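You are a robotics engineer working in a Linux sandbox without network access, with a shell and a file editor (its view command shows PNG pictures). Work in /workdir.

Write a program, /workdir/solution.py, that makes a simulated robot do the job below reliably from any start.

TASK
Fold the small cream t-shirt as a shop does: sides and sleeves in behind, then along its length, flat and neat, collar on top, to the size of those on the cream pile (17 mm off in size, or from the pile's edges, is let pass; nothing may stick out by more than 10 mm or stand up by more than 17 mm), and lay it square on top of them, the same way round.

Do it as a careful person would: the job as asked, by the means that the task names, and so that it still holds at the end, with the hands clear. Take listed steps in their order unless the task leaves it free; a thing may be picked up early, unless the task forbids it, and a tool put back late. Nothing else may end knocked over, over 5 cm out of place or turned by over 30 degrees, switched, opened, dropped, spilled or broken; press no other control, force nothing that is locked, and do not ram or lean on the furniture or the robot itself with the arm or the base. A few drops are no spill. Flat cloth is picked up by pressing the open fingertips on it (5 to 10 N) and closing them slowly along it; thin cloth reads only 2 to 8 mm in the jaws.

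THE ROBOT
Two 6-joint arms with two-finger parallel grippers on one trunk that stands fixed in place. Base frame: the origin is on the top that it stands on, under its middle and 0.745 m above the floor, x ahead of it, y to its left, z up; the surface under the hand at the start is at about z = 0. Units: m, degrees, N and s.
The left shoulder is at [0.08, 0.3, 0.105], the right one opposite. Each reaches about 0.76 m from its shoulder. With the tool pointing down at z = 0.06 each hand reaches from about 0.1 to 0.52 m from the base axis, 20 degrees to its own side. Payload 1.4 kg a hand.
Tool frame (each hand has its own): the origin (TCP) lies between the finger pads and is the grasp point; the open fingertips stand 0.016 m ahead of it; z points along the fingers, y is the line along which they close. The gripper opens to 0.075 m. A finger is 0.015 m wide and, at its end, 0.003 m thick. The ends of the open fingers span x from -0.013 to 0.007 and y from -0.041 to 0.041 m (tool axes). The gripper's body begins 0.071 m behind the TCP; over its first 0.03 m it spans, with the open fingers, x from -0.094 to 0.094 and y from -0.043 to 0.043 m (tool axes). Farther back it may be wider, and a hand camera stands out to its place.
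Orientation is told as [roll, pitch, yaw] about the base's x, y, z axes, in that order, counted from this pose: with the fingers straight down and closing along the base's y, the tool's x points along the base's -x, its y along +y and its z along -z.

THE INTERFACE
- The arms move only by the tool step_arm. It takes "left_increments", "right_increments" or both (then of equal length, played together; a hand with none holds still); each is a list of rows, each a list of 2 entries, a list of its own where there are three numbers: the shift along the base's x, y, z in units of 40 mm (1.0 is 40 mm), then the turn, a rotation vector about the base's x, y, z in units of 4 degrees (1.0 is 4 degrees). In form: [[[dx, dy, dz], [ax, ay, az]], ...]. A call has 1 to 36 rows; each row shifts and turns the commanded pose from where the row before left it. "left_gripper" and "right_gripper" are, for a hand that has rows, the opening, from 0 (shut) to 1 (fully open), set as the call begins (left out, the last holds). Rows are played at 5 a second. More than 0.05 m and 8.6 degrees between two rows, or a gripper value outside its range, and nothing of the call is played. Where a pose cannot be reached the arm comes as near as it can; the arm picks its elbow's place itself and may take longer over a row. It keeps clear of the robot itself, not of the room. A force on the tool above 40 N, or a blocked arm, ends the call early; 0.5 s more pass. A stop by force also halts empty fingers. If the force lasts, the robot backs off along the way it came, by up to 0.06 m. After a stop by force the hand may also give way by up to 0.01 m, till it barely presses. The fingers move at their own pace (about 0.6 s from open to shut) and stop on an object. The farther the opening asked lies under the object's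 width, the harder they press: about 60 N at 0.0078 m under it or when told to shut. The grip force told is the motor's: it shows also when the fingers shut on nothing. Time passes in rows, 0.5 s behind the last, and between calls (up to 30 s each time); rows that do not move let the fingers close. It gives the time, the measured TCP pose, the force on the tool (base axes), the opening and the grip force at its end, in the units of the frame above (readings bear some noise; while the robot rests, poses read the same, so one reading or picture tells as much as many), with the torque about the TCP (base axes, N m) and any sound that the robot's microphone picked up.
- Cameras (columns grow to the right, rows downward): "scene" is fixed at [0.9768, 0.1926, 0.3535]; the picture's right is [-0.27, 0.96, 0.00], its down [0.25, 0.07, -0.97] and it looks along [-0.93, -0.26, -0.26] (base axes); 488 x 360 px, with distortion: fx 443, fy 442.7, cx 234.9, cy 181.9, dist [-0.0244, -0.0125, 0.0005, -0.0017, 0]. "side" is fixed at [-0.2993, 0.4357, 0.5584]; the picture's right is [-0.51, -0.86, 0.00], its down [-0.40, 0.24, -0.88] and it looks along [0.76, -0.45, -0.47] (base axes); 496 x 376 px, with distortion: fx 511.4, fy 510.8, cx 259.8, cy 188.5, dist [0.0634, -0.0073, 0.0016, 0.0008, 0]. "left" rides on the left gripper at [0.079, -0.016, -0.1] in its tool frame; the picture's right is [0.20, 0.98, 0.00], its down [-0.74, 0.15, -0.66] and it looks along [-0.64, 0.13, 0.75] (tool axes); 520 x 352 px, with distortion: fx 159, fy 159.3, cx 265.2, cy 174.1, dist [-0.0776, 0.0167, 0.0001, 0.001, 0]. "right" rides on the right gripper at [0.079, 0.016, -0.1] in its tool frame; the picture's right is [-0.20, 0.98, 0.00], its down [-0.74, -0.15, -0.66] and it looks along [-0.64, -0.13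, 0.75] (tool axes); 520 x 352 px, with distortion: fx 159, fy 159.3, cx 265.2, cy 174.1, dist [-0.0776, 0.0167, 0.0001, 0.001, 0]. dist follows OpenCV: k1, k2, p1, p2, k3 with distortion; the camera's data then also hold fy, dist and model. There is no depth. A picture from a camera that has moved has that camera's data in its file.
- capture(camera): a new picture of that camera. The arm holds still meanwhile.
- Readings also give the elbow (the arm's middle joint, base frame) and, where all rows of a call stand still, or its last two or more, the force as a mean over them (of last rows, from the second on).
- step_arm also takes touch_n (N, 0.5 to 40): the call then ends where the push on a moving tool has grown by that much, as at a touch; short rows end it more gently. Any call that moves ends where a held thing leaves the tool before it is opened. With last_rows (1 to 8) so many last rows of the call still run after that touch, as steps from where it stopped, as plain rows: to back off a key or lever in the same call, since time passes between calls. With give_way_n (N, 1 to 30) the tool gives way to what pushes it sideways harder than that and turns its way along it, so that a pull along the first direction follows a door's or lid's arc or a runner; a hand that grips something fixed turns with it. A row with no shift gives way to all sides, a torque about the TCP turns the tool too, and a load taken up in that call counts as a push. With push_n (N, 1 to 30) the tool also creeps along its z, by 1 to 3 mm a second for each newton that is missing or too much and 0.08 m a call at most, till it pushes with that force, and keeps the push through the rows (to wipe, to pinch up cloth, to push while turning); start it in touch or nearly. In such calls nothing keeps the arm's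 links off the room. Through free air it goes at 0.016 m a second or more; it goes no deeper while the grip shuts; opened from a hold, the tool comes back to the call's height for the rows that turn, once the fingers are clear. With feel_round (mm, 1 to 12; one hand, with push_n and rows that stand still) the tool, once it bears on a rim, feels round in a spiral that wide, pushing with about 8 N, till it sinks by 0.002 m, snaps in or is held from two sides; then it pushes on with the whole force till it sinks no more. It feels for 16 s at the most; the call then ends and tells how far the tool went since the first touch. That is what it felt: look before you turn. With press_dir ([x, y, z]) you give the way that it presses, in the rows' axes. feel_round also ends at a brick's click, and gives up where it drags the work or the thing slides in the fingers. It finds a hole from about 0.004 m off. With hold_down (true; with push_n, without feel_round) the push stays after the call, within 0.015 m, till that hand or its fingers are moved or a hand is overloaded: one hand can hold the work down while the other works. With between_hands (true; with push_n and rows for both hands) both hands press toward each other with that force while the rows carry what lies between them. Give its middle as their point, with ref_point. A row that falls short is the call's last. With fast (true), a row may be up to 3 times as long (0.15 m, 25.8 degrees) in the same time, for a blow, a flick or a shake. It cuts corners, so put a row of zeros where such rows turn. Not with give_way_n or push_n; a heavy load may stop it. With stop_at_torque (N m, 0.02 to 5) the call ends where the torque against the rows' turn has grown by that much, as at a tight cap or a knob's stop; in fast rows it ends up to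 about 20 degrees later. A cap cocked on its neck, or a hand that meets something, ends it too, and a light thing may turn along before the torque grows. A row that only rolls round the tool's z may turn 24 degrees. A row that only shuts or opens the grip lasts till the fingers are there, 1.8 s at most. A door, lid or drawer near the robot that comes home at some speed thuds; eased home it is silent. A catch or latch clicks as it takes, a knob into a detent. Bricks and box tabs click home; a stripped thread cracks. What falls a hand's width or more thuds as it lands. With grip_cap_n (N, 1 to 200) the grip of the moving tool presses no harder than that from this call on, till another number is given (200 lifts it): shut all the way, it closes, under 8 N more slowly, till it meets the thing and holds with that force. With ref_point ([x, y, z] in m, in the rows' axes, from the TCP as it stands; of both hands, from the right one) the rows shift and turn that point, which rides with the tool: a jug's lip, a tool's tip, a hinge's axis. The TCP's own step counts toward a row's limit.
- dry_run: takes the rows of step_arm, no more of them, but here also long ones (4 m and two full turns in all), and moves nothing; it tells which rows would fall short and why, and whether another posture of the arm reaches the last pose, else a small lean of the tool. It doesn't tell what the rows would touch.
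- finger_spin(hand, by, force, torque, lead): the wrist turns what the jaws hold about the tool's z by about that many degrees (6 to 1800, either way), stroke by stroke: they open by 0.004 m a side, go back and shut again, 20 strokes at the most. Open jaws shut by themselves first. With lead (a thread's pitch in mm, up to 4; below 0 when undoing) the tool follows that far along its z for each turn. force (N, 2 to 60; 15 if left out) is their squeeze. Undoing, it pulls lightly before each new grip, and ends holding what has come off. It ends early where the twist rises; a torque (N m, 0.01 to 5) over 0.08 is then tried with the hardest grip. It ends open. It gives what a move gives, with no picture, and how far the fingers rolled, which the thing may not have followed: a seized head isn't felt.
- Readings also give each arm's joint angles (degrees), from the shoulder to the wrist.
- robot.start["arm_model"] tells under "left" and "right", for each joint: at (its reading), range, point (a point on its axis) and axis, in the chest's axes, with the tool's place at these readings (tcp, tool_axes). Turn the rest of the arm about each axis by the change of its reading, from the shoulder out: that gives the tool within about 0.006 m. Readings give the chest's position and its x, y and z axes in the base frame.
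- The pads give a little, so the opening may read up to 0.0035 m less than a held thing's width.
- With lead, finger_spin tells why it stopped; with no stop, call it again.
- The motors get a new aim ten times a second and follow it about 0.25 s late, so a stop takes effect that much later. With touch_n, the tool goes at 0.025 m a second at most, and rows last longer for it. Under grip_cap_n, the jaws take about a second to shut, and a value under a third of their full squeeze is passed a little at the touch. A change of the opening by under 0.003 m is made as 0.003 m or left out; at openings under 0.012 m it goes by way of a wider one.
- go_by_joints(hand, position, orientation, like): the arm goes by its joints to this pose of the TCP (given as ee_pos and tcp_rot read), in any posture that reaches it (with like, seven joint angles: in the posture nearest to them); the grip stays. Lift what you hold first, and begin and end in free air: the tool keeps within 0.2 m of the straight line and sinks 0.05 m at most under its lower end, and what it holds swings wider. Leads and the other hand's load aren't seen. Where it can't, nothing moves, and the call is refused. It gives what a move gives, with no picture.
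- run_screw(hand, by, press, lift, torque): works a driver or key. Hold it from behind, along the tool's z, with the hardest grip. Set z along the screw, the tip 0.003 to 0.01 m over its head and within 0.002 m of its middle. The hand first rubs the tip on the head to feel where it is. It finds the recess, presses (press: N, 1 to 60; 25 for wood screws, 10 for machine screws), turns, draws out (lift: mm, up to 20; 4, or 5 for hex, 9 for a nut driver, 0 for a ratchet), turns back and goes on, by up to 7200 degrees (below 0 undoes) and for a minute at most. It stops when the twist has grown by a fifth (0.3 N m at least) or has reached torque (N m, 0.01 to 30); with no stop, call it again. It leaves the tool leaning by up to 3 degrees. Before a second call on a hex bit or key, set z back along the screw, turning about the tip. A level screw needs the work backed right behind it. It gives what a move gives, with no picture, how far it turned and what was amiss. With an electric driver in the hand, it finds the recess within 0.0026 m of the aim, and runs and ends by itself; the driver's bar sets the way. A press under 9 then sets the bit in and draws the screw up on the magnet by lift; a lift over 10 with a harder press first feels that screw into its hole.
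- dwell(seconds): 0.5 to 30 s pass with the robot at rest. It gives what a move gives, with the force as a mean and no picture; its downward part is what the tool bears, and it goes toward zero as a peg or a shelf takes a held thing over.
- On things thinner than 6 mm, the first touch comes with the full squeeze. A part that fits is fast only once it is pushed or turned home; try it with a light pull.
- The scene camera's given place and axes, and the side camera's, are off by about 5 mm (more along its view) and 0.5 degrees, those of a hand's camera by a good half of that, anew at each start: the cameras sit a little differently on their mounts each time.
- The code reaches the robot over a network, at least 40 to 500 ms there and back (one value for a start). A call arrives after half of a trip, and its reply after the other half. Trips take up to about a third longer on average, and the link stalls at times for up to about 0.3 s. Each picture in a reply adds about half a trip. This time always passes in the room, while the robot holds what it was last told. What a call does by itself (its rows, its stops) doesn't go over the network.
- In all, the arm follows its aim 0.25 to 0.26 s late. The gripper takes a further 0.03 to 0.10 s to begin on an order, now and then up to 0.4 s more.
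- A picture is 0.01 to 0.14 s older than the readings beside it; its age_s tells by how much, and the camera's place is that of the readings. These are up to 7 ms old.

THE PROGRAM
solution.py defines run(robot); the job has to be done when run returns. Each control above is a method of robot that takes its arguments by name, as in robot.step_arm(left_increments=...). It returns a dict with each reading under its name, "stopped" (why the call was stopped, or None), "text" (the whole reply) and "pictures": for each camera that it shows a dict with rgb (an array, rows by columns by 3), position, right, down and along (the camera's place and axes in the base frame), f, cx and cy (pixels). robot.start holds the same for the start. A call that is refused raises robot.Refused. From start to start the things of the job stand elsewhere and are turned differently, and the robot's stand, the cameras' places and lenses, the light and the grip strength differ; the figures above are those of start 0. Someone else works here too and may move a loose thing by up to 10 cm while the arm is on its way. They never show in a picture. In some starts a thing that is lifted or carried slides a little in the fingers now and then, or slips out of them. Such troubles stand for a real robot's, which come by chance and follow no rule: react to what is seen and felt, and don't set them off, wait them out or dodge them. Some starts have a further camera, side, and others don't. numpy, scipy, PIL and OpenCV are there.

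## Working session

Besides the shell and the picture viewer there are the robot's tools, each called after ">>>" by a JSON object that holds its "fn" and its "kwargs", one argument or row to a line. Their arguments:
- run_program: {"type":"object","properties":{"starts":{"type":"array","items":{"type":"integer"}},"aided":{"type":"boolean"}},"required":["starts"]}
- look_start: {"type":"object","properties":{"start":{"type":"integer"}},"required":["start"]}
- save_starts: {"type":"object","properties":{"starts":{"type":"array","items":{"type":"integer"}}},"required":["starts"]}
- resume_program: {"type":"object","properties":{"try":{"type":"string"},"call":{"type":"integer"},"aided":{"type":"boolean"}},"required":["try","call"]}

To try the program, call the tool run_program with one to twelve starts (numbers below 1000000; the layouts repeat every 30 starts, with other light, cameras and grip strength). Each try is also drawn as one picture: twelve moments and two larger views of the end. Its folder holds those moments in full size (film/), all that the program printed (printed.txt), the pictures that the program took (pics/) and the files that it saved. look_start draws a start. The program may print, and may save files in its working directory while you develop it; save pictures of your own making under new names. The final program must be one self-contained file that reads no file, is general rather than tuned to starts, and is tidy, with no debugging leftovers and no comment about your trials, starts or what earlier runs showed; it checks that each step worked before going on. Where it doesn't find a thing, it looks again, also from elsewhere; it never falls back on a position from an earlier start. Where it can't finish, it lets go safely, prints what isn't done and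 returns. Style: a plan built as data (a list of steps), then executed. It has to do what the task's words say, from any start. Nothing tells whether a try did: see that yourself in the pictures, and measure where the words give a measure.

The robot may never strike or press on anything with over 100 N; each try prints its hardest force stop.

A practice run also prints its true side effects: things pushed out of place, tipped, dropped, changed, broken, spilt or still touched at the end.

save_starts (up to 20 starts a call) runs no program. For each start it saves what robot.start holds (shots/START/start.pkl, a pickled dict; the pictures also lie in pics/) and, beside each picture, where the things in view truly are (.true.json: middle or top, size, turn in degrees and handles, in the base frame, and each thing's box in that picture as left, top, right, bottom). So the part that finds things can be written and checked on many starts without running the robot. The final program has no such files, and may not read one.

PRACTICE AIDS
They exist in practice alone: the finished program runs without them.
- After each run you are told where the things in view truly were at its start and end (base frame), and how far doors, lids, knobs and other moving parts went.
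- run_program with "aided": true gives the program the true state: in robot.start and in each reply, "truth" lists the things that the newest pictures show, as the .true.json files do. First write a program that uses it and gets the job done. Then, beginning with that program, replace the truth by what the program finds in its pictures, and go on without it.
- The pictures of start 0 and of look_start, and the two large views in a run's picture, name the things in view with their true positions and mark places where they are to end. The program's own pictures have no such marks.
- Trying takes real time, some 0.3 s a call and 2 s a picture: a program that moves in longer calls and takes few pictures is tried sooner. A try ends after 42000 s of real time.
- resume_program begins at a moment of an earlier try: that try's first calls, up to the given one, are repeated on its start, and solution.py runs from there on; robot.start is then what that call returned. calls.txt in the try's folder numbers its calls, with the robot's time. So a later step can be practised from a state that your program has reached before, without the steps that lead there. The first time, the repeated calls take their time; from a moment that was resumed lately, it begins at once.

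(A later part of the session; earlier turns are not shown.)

```bash
cd /workdir && cat src/p3.py
```

```text
# -------------------------------------------------------------------- motion

class Rig:
    """Moves the arms along joint paths, always onward from where they are read to be."""

    TRAIL = np.radians([0.3, 0.8, 0.95, 0.75, 0.6, 0.55])
    ROW_TIME, MOST_ROWS = 0.2, 36
    ROW_UNITS, LONGEST_ROW = np.array([0.04, np.radians(4)]), np.array([0.048, np.radians(8.3)])

    def __init__(self, robot):
        self.robot = robot
        self.arms = [Arm(robot.start, side) for side in SIDES]
        self.trailing = np.zeros((2, 6))
        self.read(robot.start)
        self.mounts, self.lens_shifts = {}, {side: [] for side in SIDES}
        for side, (tcp, tool) in zip(SIDES, self.poses):
            picture = robot.start["pictures"].get(side) or robot.capture(camera=side)["pictures"][side]
            axes = np.column_stack([picture[name] for name in ("right", "down", "along")])
            self.mounts[side] = tool.T @ (picture["position"] - tcp), tool.T @ axes

    def read(self, reply):
        self.reply = reply
        self.poses = [(np.array(reply[side + "_ee_pos"]),
                       Rotation.from_euler("xyz", reply[side + "_tcp_rot"], degrees=True).as_matrix() @ TOOL_DOWN)
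                      for side in SIDES]
        self.q = np.array([arm.angles_for(*pose, np.radians(reply[side + "_joint angles"])[Arm.JOINTS])
                           for side, arm, pose in zip(SIDES, self.arms, self.poses)])
        self.gaps = np.array([reply[side + "_finger_gap"] for side in SIDES])

    def play(self, rows, opening=None, **options):
        """Play {side: rows of (shift in m, turn in rad)}; opening is the gap in m. False if it was cut short."""
        steps = np.array(list(rows.values()), float)
        parts = (np.linalg.norm(steps, axis=-1) / self.LONGEST_ROW).max((0, 2)).astype(int) + 1
        steps = np.repeat(steps / parts[:, None, None], parts, 1) / self.ROW_UNITS[:, None]
        for first in range(0, steps.shape[1], self.MOST_ROWS):
            call = dict(options)
            for side, own in zip(rows, steps):
                call[side + "_increments"] = own[first:first + self.MOST_ROWS].tolist()
                if opening is not None:
                    call[side + "_gripper"] = min(1.0, opening / FULL_GAP)
            self.read(self.robot.step_arm(**call))
            if self.reply["stopped"] or "out of reach" in self.reply["text"]:
                return False
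        return True

    def hold(self, count, sides=SIDES, **options):
        return self.play({side: np.zeros((count, 2, 3)) for side in sides}, **options)

    def rise(self, height, sides=SIDES):
        """Straight up, which also takes back the depth that a push has left in the command."""
        before = self.q
        self.play({side: [[height / 3 * UP, np.zeros(3)]] * 3 for side in sides})
        self.trailing = np.where(np.abs(self.q - before) > 0.002, np.sign(self.q - before), self.trailing)

    def follow(self, path, speed=0.2, settle=0, **options):
        """Go through the postures of path, easing in and out and leading each joint by its friction."""
        path = np.concatenate([[self.q], path])
        tcps = np.stack([arm.chain(path[:, k])[0] for k, arm in enumerate(self.arms)], 1)
        times = np.maximum(np.linalg.norm(np.diff(tcps, axis=0), axis=-1).max(1) / speed,
                           np.abs(np.diff(path, axis=0)).max((1, 2)) / 0.6)
        times = np.r_[0, np.cumsum(times + 1e-3)]
        pace = np.convolve(np.ones(int(np.ceil(times[-1] / self.ROW_TIME))), [1, 1])
        moments = np.r_[0, np.cumsum(pace) / pace.sum() * times[-1], [times[-1]] * settle]
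        postures = np.apply_along_axis(lambda angles: np.interp(moments, times, angles), 0, path)
        commands = [postures[0] + self.TRAIL * self.trailing]
        for posture, change in zip(postures[1:], np.diff(postures, axis=0)):
            self.trailing = np.clip(self.trailing + change / 0.002, -1, 1)
            commands.append(posture + self.TRAIL * self.trailing)
        rows = {}
        for k, (side, arm) in enumerate(zip(SIDES, self.arms)):
            tcp, tool = arm.chain(np.array(commands)[:, k])[:2]
            rows[side] = np.stack([np.diff(tcp, axis=0), turn_between(tool[:-1], tool[1:])], 1)
        return self.play(rows, **options)

    def view(self, side):
        k = SIDES.index(side)
        picture = self.robot.capture(camera=side)["pictures"][side]
        offset, axes = self.mounts[side]
        tool = np.column_stack([picture[name] for name in ("right", "down", "along")]) @ axes.T
        tool = Rotation.from_matrix(tool).as_matrix()
        tcp = picture["position"] - tool @ offset
        view = View(picture, side, self.arms[k].angles_for(tcp, tool, self.q[k]), tcp, tool, self.gaps[k])
        shift = view.lens_shift() if view.gap > 0.02 else None
        if shift is not None:
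            self.lens_shifts[side].append(shift)
        if self.lens_shifts[side]:
            view.read_place += tool @ np.median(self.lens_shifts[side], 0)
        view.obstacles = self.arms[1 - k].balls(self.arms[1 - k].chain(self.q[1 - k]))
        return view


# --------------------------------------------------------------------- folds

# A place to pinch, the line of the fold through it, the way out over the folded edge, and the fingers' point there.
Spot = namedtuple("Spot", "place ridge outward point", defaults=[FINGERTIP])


class SideFold:
    """How the two hands fold one side of the shirt in behind."""

    OPENING, THINNEST, TWIST, UPRIGHT = 0.045, 0.0024, 0.3, 0.6
    ALONG, ACROSS, LIFTS = (0.04, 0.405), (0.09, 0.08), (0.175, 0.12)
    LEAN = 30

    def __init__(self, shirt, side, hands, edge=None):
        """hands are those for the collar and the hem; edge is a line (y at x = 0.4, slope) to draw the fold to."""
        self.shirt, self.side, self.hands, self.edge = shirt, side, hands, edge

    def spots(self):
        shirt = self.shirt
        places = shirt.warp(np.column_stack([self.side * np.array(self.ACROSS), self.ALONG]), 0.003)
        return {hand: Spot(place, shirt.along, self.side * shirt.across) for hand, place in zip(self.hands, places)}

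    def ends(self, spots):
        """Where the pinched places come to lie."""
        if self.edge is None:
            return spots
        places = np.array([spots[hand].place for hand in self.hands])
        middle, (_, ridge, outward, _) = places.mean(0), spots[self.hands[0]]
        y, slope = self.edge
        distance = max(0.0, (y + slope * (middle[0] - 0.4) - middle[1]) / outward[1])
        swing = turn(UP * np.clip(np.arctan(slope) - np.arctan(ridge[1] / ridge[0]), -2 * distance, 2 * distance))
        return {hand: Spot(middle + distance * outward + swing @ (place - middle), swing @ ridge, swing @ outward,
                           spots[hand].point)
                for hand, place in zip(self.hands, places)}

    def waypoints(self, spots):
        """Up and inward till the side hangs, then down and outward over it."""
        def raised(share, **options):
            return {hand: grip_goal(spots[hand].place + share * lift * (UP - spots[hand].outward), *spots[hand][1:], **options)
                    for hand, lift in zip(self.hands, self.LIFTS)}

        laid = {hand: grip_goal(spot.place + 0.012 * UP, *spot[1:], self.LEAN) for hand, spot in self.ends(spots).items()}
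        return [raised(0.5, slack=0.008), raised(1.0, slack=0.004), raised(0.55, slack=0.004),
                raised(0.15, slack=0.003, lean=self.LEAN / 2), laid]


class LengthFold:
    """How the two hands fold the hem half in behind, laying the shirt on the pile."""

    OPENING, THINNEST, TWIST, UPRIGHT = 0.05, 0.004, 0.05, 0.25
    LINE, INSET, STRETCH = 0.226, 0.025, 0.005
    # The way down on to the pile: distance still to go, height, lean and slack.
    SWEEP = ((0.215, 0.235, 0, 0.006), (0.205, 0.18, 0, 0.004), (0.155, 0.125, 0, 0.004), (0.1, 0.075, 10, 0.003),
             (0.035, 0.035, 25, 0.002), (0.0, 0.025, 35, 0.0015))

    def __init__(self, shirt, pile):
        self.shirt, self.pile = shirt, pile

    def spots(self):
        shirt = self.shirt
        collar, middle, hem = (shirt.warp([(shirt.edge(1, along) - shirt.edge(-1, along)) / 2, along], 0.008)
                               for along in (0.02, self.LINE, Shirt.LENGTH - 0.02))
        way = unit(hem - collar)
        half = (shirt.edge(1, self.LINE) + shirt.edge(-1, self.LINE)) / 2 - self.INSET
        ridge = np.cross(UP, way) * np.sign(way[0])
        return {side: Spot(middle + sign * half * ridge, ridge, way) for side, sign in zip(SIDES, (1, -1))}

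    def waypoints(self, spots):
        """Up till both halves hang, over to the pile's collar, then down and on to its folded edge."""
        pile = self.pile
        (first, ridge, way, _), second = spots["left"], spots["right"].place
        start, half = (first + second) / 2 * [1, 1, 0], np.linalg.norm(first - second) / 2 + self.STRETCH
        pile_ridge = pile.across * np.sign(pile.across @ ridge)
        ridge_height = self.OPENING / 2 - 0.003
        hang = self.LINE + 0.01 - ridge_height
        end = pile.lay([0, Pile.LENGTH / 2 - ridge_height], pile.top)

        def pair(middle, share, **options):
            line, outward = unit(ridge + share * (pile_ridge - ridge)), unit(way + share * (pile.along - way))
            return {side: grip_goal(middle + sign * half * line, line, outward, spots[side].point, **options)
                    for side, sign in zip(SIDES, (1, -1))}

        sweep = [pair(end - rest * pile.along + height * UP, 1, lean=lean, slack=slack) for rest, height, lean, slack in self.SWEEP]
        over, wide = (sweep[0]["left"].place + sweep[0]["right"].place) / 2, np.array([0.03, 0.03, 0.006])
        return [pair(start + 0.12 * UP, 0, slack=0.008), pair(start + (hang + 0.02) * UP, 0, slack=wide),
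                pair((start + over) / 2 * [1, 1, 0] + (over[2] + 0.008) * UP, 0.5, slack=wide), *sweep]


def whole_way(fold, height=0.0):
    """The waypoints of a fold, from the open fingers at that height over its spots."""
    spots = fold.spots()
    down = {side: grip_goal(spot.place + height * UP, *spot[1:], slack=0.0007, level=0.015, square=0.12, upright=fold.UPRIGHT)
            for side, spot in spots.items()}
    return [down] + fold.waypoints(spots)


# ----------------------------------------------------------------------- job

class Job:
    """The steps of the job."""

    PRESS = 7.0
    BERTHS = (0.0, 0.01, 0.02)
    EDGE, SLOPE = 0.05, -0.15

    def __init__(self, robot):
        self.rig = Rig(robot)
        self.world = World(self.rig.arms)
        self.planner = Planner(self.rig.arms)
        self.shirt, self.pile = self.world.shirt, self.world.pile

    def hands(self):
        """Where the TCPs truly are, and the tools' axes."""
        return [arm.chain(q)[:2] for arm, q in zip(self.planner.true_arms, self.rig.q)]

    def tips(self):
        return np.array([tcp + tool @ FINGERTIP for tcp, tool in self.hands()])

    def travel(self, posture, **options):
        """Through free air to a posture, with a wider berth each time that the way is cut short."""
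        for berth in self.BERTHS:
            self.planner.wariness = berth + 0.008
            way = self.planner.transit(self.rig.q, posture, berth / self.BERTHS[-1])
            self.planner.wariness = 0.0
            if self.rig.follow(way, speed=0.22, settle=1, **options):
                return
        raise Failed("the arms found no free way")

    def carry(self, fold, waypoints, postures, count, **options):
        """Go through the first count of the waypoints, the cloth taut between the hands. Returns what is left."""
        for berth in self.BERTHS:
            self.planner.wariness = berth
            postures = self.planner.solve([{}] + waypoints, np.concatenate([[self.rig.q], postures]), fixed=[0],
                                          twist=fold.TWIST)[0]
            self.planner.wariness = 0.0
            if self.rig.follow(postures[1:count + 1], **options):
                return waypoints[count:], postures[count + 1:]
            halfway = (postures[:count] + postures[1:count + 1]) / 2
            passed = np.abs(halfway - self.rig.q).sum((1, 2)).argmin()
            waypoints, postures, count = waypoints[passed:], postures[passed + 1:], count - passed
        return waypoints[count:], postures[count:]

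    def fit(self, views, things):
        shares = [self.world.observe(view, things) for view in views]
        self.planner.true_arms = [self.world.true_arm(side) for side in SIDES]
        return np.array(shares)

    def look(self, things):
        return self.fit([self.rig.view(side) for side in SIDES], things)

    def look_from(self, goals):
        self.planner.wariness = 0.01
        posture = self.planner.best([goals], near=self.rig.q)[0][0]
        self.travel(posture, opening=FULL_GAP)
        return [self.rig.view(side) for side in SIDES]

    def survey(self):
        views = []
        for left, right in ((0.3, -0.08), (0.08, -0.3)):
            views += self.look_from({side: look_goal(np.array([0.34, y, 0.0]), 0.33, TOOL_X)
                                     for side, y in zip(SIDES, (left, right))})
        pose, _ = search(self.shirt, views)
        self.world.forget(self.world.slots[self.shirt][:3], pose, Shirt.SPREAD[:3])
        self.fit(views, [self.shirt])
        pose, _ = search(self.pile, views, self.shirt.on_print(Shirt.PRINT))
        self.world.forget(self.world.slots[self.pile][:3], pose, Pile.SPREAD[:3])
        self.keep_clear_of_pile()
        near, far = SIDES[::1 if pose[1] > 0 else -1]
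        views = self.look_from({near: look_goal(self.pile.lay([0, 0], 0.0), 0.27, self.pile.across),
                                far: look_goal(self.shirt.lay(Shirt.PRINT, 0.0), 0.22, self.shirt.across)})
        self.fit(views, [self.shirt, self.pile])
        self.shirt.print_image = self.shirt.print_in(views[SIDES.index(far)])

    def keep_clear_of_pile(self):
        """The pile is an obstacle, and the room is not taken to go on much beyond it."""
        reach = self.pile.outline()[:, 1]
        self.planner.pile = self.pile
        self.planner.bounds = [min(-0.43, reach.min() - 0.04), max(0.43, reach.max() + 0.04)]

    def pinch(self, fold, postures):
        """Pinch up the cloth at the fold's spots. Returns the spots as they were met, and the postures to go on."""
        def over(height):
            postures[:] = self.planner.solve(whole_way(fold, height), postures, twist=fold.TWIST)[0]
            return postures[0].copy()

        self.travel(over(0.05), opening=fold.OPENING)
        self.look([self.shirt])
        for height in (0.025, 0.008):
            self.rig.follow([over(height)], speed=0.06, settle=1)
            self.look([self.shirt])
        for _ in range(3):
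            spots = fold.spots()
            if max(abs((tip - spots[side].place) @ spots[side].outward) for side, tip in zip(SIDES, self.tips())) < 0.002:
                break
            self.rig.follow([over(0.025), over(0.008)], speed=0.06, settle=1)
            self.look([self.shirt])
        self.rig.hold(8, push_n=self.PRESS, press_dir=[0, 0, -1])
        self.look([self.shirt])
        met = fold.spots()
        for side, (tcp, tool) in zip(SIDES, self.hands()):
            corner = min(TIP_CORNERS, key=lambda point: tool[2] @ point)
            met[side] = met[side]._replace(place=np.r_[(tcp + tool @ corner)[:2], met[side].place[2]], point=corner)
        self.rig.hold(6, push_n=self.PRESS, press_dir=[0, 0, -1], opening=0.0)
        self.rig.rise(0.022)
        return met, postures[1:]

    def fold_side(self, next_to_pile):
        shirt, toward = self.shirt, np.sign(self.pile.values[1])
        side = int(np.sign(shirt.across[1]) * toward * (1 if next_to_pile else -1))
        edge = (toward * min(self.EDGE, np.abs(self.pile.outline()[:, 1]).min() - 0.07), toward * self.SLOPE)
        folds = [SideFold(shirt, side, hands, edge if next_to_pile else None) for hands in (SIDES, SIDES[::-1])]
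        fold, postures, _ = min(((fold, *self.planner.best(whole_way(fold), fold.TWIST)) for fold in folds), key=lambda plan: plan[2])
        spots, postures = self.pinch(fold, postures)
        rest = self.carry(fold, fold.waypoints(spots), postures, 2, speed=0.12, settle=1)
        self.carry(fold, *rest, 3, speed=0.1)
        ends = fold.ends(spots)
        self.let_go(ends["left"].outward)
        self.note_fold(fold, spots, ends)

    def note_fold(self, fold, spots, ends):
        """Tell the estimate what the fold should have done, then look at what it did."""
        shirt, world, side = self.shirt, self.world, fold.side
        flat = shirt.own(np.array([spots[hand].place for hand in fold.hands]))
        ends = np.array([ends[hand].place + (fold.OPENING / 2 - 0.003) * ends[hand].outward for hand in fold.hands])
        way, own_way = ends[1] - ends[0], flat[1] - flat[0]
        angle = np.arctan2(way[1], way[0]) - np.arctan2(own_way[0], own_way[1])
        origin = ends[0] - shirt.lay(flat[0], 0.0, (0.0, 0.0, angle))
        slots = world.slots[shirt]
        world.forget(slots[:7], [*origin[:2], angle, 0, 0, 0, 0.003 * (len(shirt.folded) + 1)],
                     [0.015, 0.015, 0.04, 0.006, 0.015, 0.04, 0.003])
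        line = np.polyfit(flat[:, 1], side * flat[:, 0], 1)
        shirt.folded.append(side)
        world.forget(slots[Shirt.EDGE[side]], [*np.polyval(line, [0, Shirt.LENGTH]), 0.0], [0.008, 0.008, 0.005])
        for other in shirt.folded[:-1]:
            world.forget(slots[Shirt.EDGE[other]], shirt.values[Shirt.EDGE[other]], [0.008, 0.008, 0.005])
        shirt.retrace()
        self.look_over_shirt()

    def look_over_shirt(self):
        shirt = self.shirt
        sign = np.sign(shirt.across[1])
        views = self.look_from({side: look_goal(shirt.lay([way * sign * 0.1, 0.22], 0.0), 0.27, shirt.along)
                                for side, way in zip(SIDES, (1, -1))})
        return self.fit(views, [shirt])

    def let_go(self, outward):
        """Open a little and draw the fingers off the fold, outward and up."""
        self.rig.hold(3, opening=0.028)
        tips, chains = self.tips(), self.hands()
        waypoints = [{side: Goal(FINGERTIP, tip - back * chain[1][:, 2] + rise * UP + 0.008 * outward, 0.004,
                                 [(TOOL_Z, axis, chain[1][:, 2] @ axis, 0.15) for axis in np.eye(3)]
                                 + [(TOOL_Y, chain[1][:, 0], 0.0, 0.1)])
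                      for side, tip, chain in zip(SIDES, tips, chains)} for back, rise in ((0.03, 0.004), (0.04, 0.04))]
        self.rig.follow(self.planner.solve(waypoints, np.array([self.rig.q] * 2))[0], speed=0.08)

    def check_pile(self):
        """Look at the pile from the very postures in which the shirt will be laid on it."""
        postures = self.planner.best(whole_way(LengthFold(self.shirt, self.pile)), LengthFold.TWIST)[0]
        for index in (5, 6):
            self.travel(postures[index], opening=FULL_GAP)
            self.look([self.pile])
        self.keep_clear_of_pile()

    def take_up(self):
        fold = LengthFold(self.shirt, self.pile)
        self.held = self.pinch(fold, self.planner.best(whole_way(fold), fold.TWIST)[0])

    def lay_on_pile(self):
        fold, (spots, postures) = LengthFold(self.shirt, self.pile), self.held
        rest = self.carry(fold, fold.waypoints(spots), postures, 2, speed=0.1, settle=1)
        rest = self.carry(fold, *rest, 2, speed=0.1, settle=3)
        rest = self.carry(fold, *rest, 4, speed=0.08)
        self.carry(fold, *rest, 1, speed=0.05, settle=1)
        self.let_go(self.pile.along)

    def inspect(self):
        near, far = SIDES[::1 if self.pile.values[1] > 0 else -1]
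        self.look_from({near: look_goal(self.pile.lay([0, 0], 0.0), 0.27, self.pile.across),
                        far: look_goal(self.pile.lay([0, 0], 0.0) * [1, 0, 0], 0.2, TOOL_Y)})


PLAN = [
    ("find the shirt and the pile", Job.survey, {}),
    ("fold the side next to the pile in behind", Job.fold_side, {"next_to_pile": True}),
    ("fold the other side in behind", Job.fold_side, {"next_to_pile": False}),
    ("look at the pile again", Job.check_pile, {}),
    ("take the shirt up by its middle", Job.take_up, {}),
    ("fold the shirt along its length on to the pile", Job.lay_on_pile, {}),
    ("check the result", Job.inspect, {}),
]


def run(robot):
    job = Job(robot)
    for index, (name, step, arguments) in enumerate(PLAN):
        step(job, **arguments)
```

```bash
cd /workdir && cat src/p1.py
```

```text
"""Fold the cream t-shirt as a shop does and lay it on the cream pile.

Both hands pinch the cloth on a fold line, lift it until it hangs, and sweep it
down so that the hanging part goes underneath: first each side with its sleeve,
then the hem half, this last fold being laid straight on to the pile. The hand
cameras are matched against the shirt's pattern, which tells both where the
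cloth is and where the fingertips truly are.
"""
import copy
import itertools
from collections import namedtuple

import cv2
import numpy as np
from scipy.linalg import block_diag
from scipy.ndimage import map_coordinates
from scipy.spatial.transform import Rotation

SIDES = ("left", "right")
UP = np.array([0.0, 0.0, 1.0])
TOOL_X, TOOL_Y, TOOL_Z = np.eye(3)
TOOL_DOWN = np.diag([-1.0, 1.0, -1.0])
FINGERTIP = np.array([-0.003, 0.0, 0.016])
TIP_CORNERS = np.array([(-0.006, 0.0, 0.016), (0.007, 0.0, 0.016)])
LENS = np.array([0.079, 0.0, -0.1])
FULL_GAP = 0.075


class Failed(Exception):
    """A step did not work and cannot be put right."""


def unit(vector):
    return vector / np.linalg.norm(vector, axis=-1, keepdims=True)


def turn(rotvec):
    return Rotation.from_rotvec(rotvec).as_matrix()


def turn_between(first, second):
    return Rotation.from_matrix(second @ np.swapaxes(first, -1, -2)).as_rotvec()


def heading(angle):
    return np.array([np.cos(angle), np.sin(angle), 0.0])


# ---------------------------------------------------------------- kinematics

class Arm:
    """One arm's kinematics, and the balls that stand for its bulk."""

    JOINTS = [0, 1, 3, 4, 5, 6]
    # Link, place in the link's axes and radius (mm), from the foot outward.
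    BALLS = np.array([
        (0, 29, 0, 0, 55), (1, 3, 10, 0, 58), (1, 2, 67, -2, 45), (1, 0, 125, -2, 41), (1, 0, 199, 2, 48),
        (1, 9, 257, -3, 53), (1, -14, 262, 1, 48), (2, 28, 35, -43, 59), (2, -26, 31, -48, 60), (2, 0, 85, -42, 47),
        (2, 0, 141, -31, 41), (2, 0, 195, -14, 42), (2, 0, 251, 4, 53), (3, 0, 87, -24, 40), (3, 0, 86, 20, 34),
        (4, -42, 3, 0, 37), (4, -32, 27, -4, 27), (5, -85, 45, -62, 13), (5, -85, -45, -62, 13), (5, -45, 0, -80, 25),
        (5, -8, 45, -64, 20), (5, -8, -45, -64, 20), (5, 34, -13, -124, 8), (5, 88, -17, -110, 17),
        (5, -10, 0, -37, 24), (5, -3, 0, 0, 20)])
    LINKS, OFFSETS, RADII = BALLS[:, 0], BALLS[:, 1:4] / 1000, BALLS[:, 4] / 1000
    UPPER, WRIST = LINKS <= 1, LINKS >= 3

    def __init__(self, start, side):
        model, chest = start["arm_model"][side], np.array(start["chest position"])
        self.sign = 1.0 if side == "left" else -1.0
        self.rest = np.radians(np.array(model["at"])[self.JOINTS])
        self.low, self.high = np.radians(np.array(model["range"])[self.JOINTS]).T
        self.points = np.array(model["point"])[self.JOINTS] + chest
        self.axes = unit(np.array(model["axis"])[self.JOINTS])
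        self.tcp = np.array(model["tcp"]) + chest
        self.tool = Rotation.from_matrix(np.array(model["tool_axes"]).T).as_matrix()

    def flawed(self, flaws):
        """A copy with a small turn and shift before each joint and before the tool, and six errors of angle."""
        arm, rot, shift, places, rots = copy.copy(self), np.eye(3), 0.0, [], []
        twists = flaws[:42].reshape(7, 6)
        for pivot, small_turn, small_shift in zip([*self.points, self.tcp], turn(twists[:, :3]), twists[:, 3:]):
            places.append(rot @ (pivot + small_shift) + shift)
            rot = rot @ small_turn
            shift = places[-1] - rot @ pivot
            rots.append(rot)
        arm.points, arm.tcp, arm.tool = np.array(places[:6]), places[6], rot @ self.tool
        arm.axes = np.einsum("kij,kj->ki", rots[:6], self.axes)
        arm.rest = self.rest - flaws[42:]
        return arm

    def chain(self, q):
        """TCP, tool axes, joint points and joint axes for joint angles of shape (..., 6)."""
        rot, shift = np.broadcast_to(np.eye(3), q.shape[:-1] + (3, 3)), 0.0
        points, axes = [], []
        for k, cross in enumerate(np.cross(np.eye(3), self.axes[:, None])):
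            points.append(rot @ self.points[k] + shift)
            axes.append(rot @ self.axes[k])
            angle = (q[..., k] - self.rest[k])[..., None, None]
            rot = rot @ (np.eye(3) + np.sin(angle) * cross + (1 - np.cos(angle)) * (cross @ cross))
            shift = points[k] - rot @ self.points[k]
        return rot @ self.tcp + shift, rot @ self.tool, np.stack(points, -2), np.stack(axes, -2)

    def angles_for(self, tcp, tool, q):
        """Joint angles near q that give this pose."""
        for _ in range(6):
            here, axes_here, points, axes = self.chain(q)
            jacobian = np.vstack([np.cross(axes, here - points).T, axes.T])
            error = np.r_[tcp - here, turn_between(axes_here, tool)]
            q = q + np.linalg.solve(jacobian.T @ jacobian + 1e-5 * np.eye(6), jacobian.T @ error)
        return q

    def balls(self, chain):
        tcp, tool, points, axes = chain
        pivots = axes[..., :5, :] * np.array([self.sign, 1, 1, 1, self.sign])[:, None]
        across = unit(np.cross(pivots, np.diff(points, axis=-2)))
        frames = np.stack([pivots, np.cross(across, pivots), across], -1)
        frames = np.concatenate([frames, tool[..., None, :, :] * [1, self.sign, 1]], -3)[..., self.LINKS, :, :]
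        origins = np.concatenate([points[..., :5, :], tcp[..., None, :]], -2)[..., self.LINKS, :]
        return origins + np.einsum("...ij,...j->...i", frames, self.OFFSETS)


# ------------------------------------------------------------------ postures

# A point of the tool is to be at a place, give or take slack. Each aim is
# (axis of the tool, direction in the room, wanted cosine between them, slack).
Goal = namedtuple("Goal", "point place slack aims")


def grip_goal(place, ridge, outward, point, lean=0.0, slack=0.002, level=0.35, square=0.25, upright=0.6):
    """That point of the fingers at place, closing across ridge, the wrist leaning outward by lean degrees."""
    fingers = -np.cos(np.radians(lean)) * UP - np.sin(np.radians(lean)) * outward
    return Goal(point, place, slack,
                [(TOOL_Y, ridge, 0.0, square), (TOOL_Y, fingers, 0.0, level), (TOOL_Z, ridge, 0.0, upright),
                 (TOOL_Z, fingers, 1.0, 0.6)])


def look_goal(target, height, wide):
    """The camera over target, with the wide side of its view along wide."""
    clear_view = unit(np.array([-0.22, 0.0, 1.0]))
    return Goal(LENS, target + height * UP, 0.03,
                [(clear_view, np.cross(wide, UP), 0.0, 0.08), (clear_view, wide, 0.0, 0.35),
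                 (TOOL_X, wide, 0.0, 0.3), (TOOL_Z, UP, -1.0, 0.5)])


class Planner:
    """Finds joint angles for both arms along a row of waypoints by least squares."""

    MAST = np.array([(-0.08 * z, 0.0, z) for z in (0.025, 0.085, 0.14, 0.2, 0.26, 0.32)])
    MAST_RADII = np.array([0.06, 0.04, 0.026, 0.025, 0.025, 0.025])
    JOINT_MARGIN = np.radians([8, 8, 30, 4, 15, 6])
    RAISE = np.radians([0, -15, -10, 0, 0])

    def __init__(self, arms):
        self.arms = self.true_arms = arms
        self.pile = None
        self.bounds = [-0.43, 0.43]
        self.wariness = 0.0

    def hindrances(self, q, true_balls, floor):
        """How far the arms come too near their limits, themselves and the room, in units of slack."""
        def gaps(first, second, first_radii, second_radii):
            squares = (first ** 2).sum(-1)[..., None] + (second ** 2).sum(-1)[..., None, :]
            squares = squares - 2 * first @ np.swapaxes(second, -1, -2)
            return (np.sqrt(np.maximum(squares, 1e-9)) - second_radii).min(-1) - first_radii

        radii, upper, wrist = Arm.RADII, Arm.UPPER, Arm.WRIST
        read_balls = [arm.balls(arm.chain(q[..., k, :])) for k, arm in enumerate(self.arms)]
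        near = [room + self.wariness - gaps(*balls, radii, radii) for room, balls in ((0.016, read_balls), (0.008, true_balls))]
        margin = radii[wrist] + 0.008
        margin[-1] = -0.02
        for k, arm in enumerate(self.arms):
            read, true = read_balls[k], true_balls[k][..., wrist, :]
            for others, sizes in ((read[..., upper, :], radii[upper]), (self.MAST, self.MAST_RADII)):
                near.append(0.01 + self.wariness - gaps(read[..., wrist, :], others, radii[wrist], sizes))
            near.append(np.maximum(margin, radii[wrist] + floor[:, None]) - true[..., 2])
            near.append(np.maximum(true[..., 1] - self.bounds[1], self.bounds[0] - true[..., 1]) + radii[wrist])
            if self.pile is not None:
                near.append(np.maximum(margin, radii[wrist] + floor[:, None] / 2) - self.pile.distance(true))
            angles = q[..., k, :]
            beyond = np.maximum(arm.low - angles, angles - arm.high) + self.JOINT_MARGIN
            near.append(0.15 * beyond + self.wariness / 2)
        return np.maximum(np.concatenate(near, -1), 0) / 0.004

    def terms(self, q, wishes, floor):
        """Residuals of each waypoint, and the quantities that are to change little between waypoints."""
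        points, places, slacks, axes, directions, cosines, aim_slacks, span, twist = wishes
        chains = [arm.chain(q[..., k, :]) for k, arm in enumerate(self.true_arms)]
        tcp, tool = (np.stack([chain[i] for chain in chains], -2 - i) for i in (0, 1))
        there = tcp + np.einsum("...ij,...j->...i", tool, points)
        aims = (np.einsum("...ij,...tj,...ti->...t", tool, axes, directions) - cosines) / aim_slacks
        line = there[..., 0, :] - there[..., 1, :]
        stretch = span * (np.linalg.norm(line, axis=-1) - np.linalg.norm(places[:, 0] - places[:, 1], axis=-1)) / 0.001
        line_in_hands = np.einsum("...kij,...i->...kj", tool, unit(-np.diff(tcp + tool @ FINGERTIP, axis=-2)[..., 0, :]))
        balls = [arm.balls(chain) for arm, chain in zip(self.arms, chains)]
        flat = q.shape[:-2] + (-1,)
        residuals = [((there - places) / slacks).reshape(flat), aims.reshape(flat), stretch[..., None],
                     self.hindrances(q, balls, floor)]
        steady = [q.reshape(flat) / 0.5, tool.reshape(flat) / 0.45, tcp.reshape(flat) / 0.3, line_in_hands.reshape(flat) / twist]
        return np.concatenate(residuals, -1), np.concatenate(steady, -1)

    def solve(self, waypoints, q, floor=-1.0, fixed=(), twist=None, rounds=40):
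        """Joint angles (waypoints, 2, 6) near the guess q, and their cost. Waypoints in fixed stay as guessed.

        With twist the hands hold cloth between them: they keep their distance, and each turns against
        the line between them by about that little from one waypoint to the next.
        """
        count = len(waypoints)
        free = Goal(FINGERTIP, UP, 1e3, [(TOOL_Z, UP, 0.0, 1e3)] * 4)
        goals = [[waypoint.get(side, free) for side in SIDES] for waypoint in waypoints]
        wishes = [np.array([[goal[i] * np.ones(3) for goal in pair] for pair in goals]) for i in range(3)]
        wishes += [np.array([[[aim[i] for aim in goal.aims] for goal in pair] for pair in goals]) for i in range(4)]
        wishes += [np.array([bool(twist and waypoint) for waypoint in waypoints]), twist or np.inf]
        floor = np.ones(count) * floor
        loose = np.ones((count, 12), bool)
        loose[list(fixed)] = False
        loose = loose.ravel()
        nudges = np.vstack([np.zeros(12), 1e-4 * np.eye(12)]).reshape(13, 1, 2, 6)

        def linearise(q):
            own, steady = self.terms(q + nudges, wishes, floor)
            blocks = np.eye(count), np.diff(np.eye(count), axis=0)
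            jacobian = [np.einsum("ab,jbm->ambj", block, (part[1:] - part[0]) / 1e-4).reshape(-1, 12 * count)
                        for block, part in zip(blocks, (own, steady))]
            residual = np.r_[own[0].ravel(), np.diff(steady[0], axis=0).ravel()]
            live = residual != 0
            return residual[live], np.vstack(jacobian)[live][:, loose]

        damping = 30.0
        residual, jacobian = linearise(q)
        for _ in range(rounds):
            step = np.zeros(12 * count)
            step[loose] = -np.linalg.solve(jacobian.T @ jacobian + damping * np.eye(loose.sum()), jacobian.T @ residual)
            trial = q + np.clip(step, -0.4, 0.4).reshape(q.shape)
            outcome = linearise(trial)
            gain = residual @ residual - outcome[0] @ outcome[0]
            if gain > 0:
                q, (residual, jacobian), damping = trial, outcome, damping / 3
                if gain < 0.01 and damping < 10:
                    break
            else:
                damping = damping * 5 + 1
        return q, residual @ residual

    def guesses(self, waypoints, side):
        """First guesses for one arm: one for each way round that the hand could take."""
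        arm = self.arms[SIDES.index(side)]
        places = np.array([waypoint[side].place for waypoint in waypoints]) - arm.points[0]
        reach = np.clip(np.hypot(places[:, 0], places[:, 1]), 0.15, 0.7)
        q = np.tile(np.radians([0.0, 0.0, 0.0, 50.0, 90.0, 0.0]), (len(waypoints), 1))
        q[:, 0] = np.arctan2(places[:, 1], places[:, 0]) * arm.axes[0, 2]
        q[:, 1] = np.radians(np.interp(reach, [0.15, 0.4, 0.7], [-25, 15, 55]))
        q[:, 2] = np.radians(np.interp(reach, [0.15, 0.4, 0.7], [130, 90, 45]))
        return [q + np.radians([0, 0, 0, 0, 0, spin]) for spin in (-70, 70)]

    def best(self, waypoints, twist=None, near=None):
        """The cheapest solution over the ways round that the two hands could take, favouring a posture if given."""
        starts = itertools.product(*[self.guesses(waypoints, side) for side in SIDES])
        tries = [self.solve(waypoints, np.stack(start, 1), twist=twist, rounds=18) for start in starts]
        costs = [cost + (0 if near is None else 0.5 * np.sum((q[0] - near) ** 2)) for q, cost in tries]
        return self.solve(waypoints, tries[np.argmin(costs)][0], twist=twist)

    def transit(self, first, last, least_share=0.0):
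        """A way through free air between two postures; where it must, by way of the resting posture or a share of it."""
        ways = []
        for share in (least_share, 0.6, 1.0):
            via = (first + last) / 2
            via[:, :5] += share * (np.array([arm.rest[:5] for arm in self.arms]) + self.RAISE - via[:, :5])
            legs = [np.linspace(one, other, int(np.clip(np.abs(other - one).max() / 0.15, 1, 7)) + 1)
                    for one, other in ((first, via), (via, last))]
            q = np.concatenate([legs[0], legs[1][1:]])
            q = self.solve([{}] * len(q), q, floor=0.06, fixed=(0, -1), rounds=25)[0]
            fine = np.linspace(q[:-1], q[1:], 5, axis=1).reshape(-1, 2, 6)
            balls = [arm.balls(arm.chain(fine[:, k])) for k, arm in enumerate(self.true_arms)]
            near = self.hindrances(fine, balls, np.full(len(fine), -1.0))
            ways.append(((near - np.maximum(near[0], near[-1])).max(), q[1:]))
            if ways[-1][0] < 1.5:
                break
        return min(ways, key=lambda way: way[0])[1]
```

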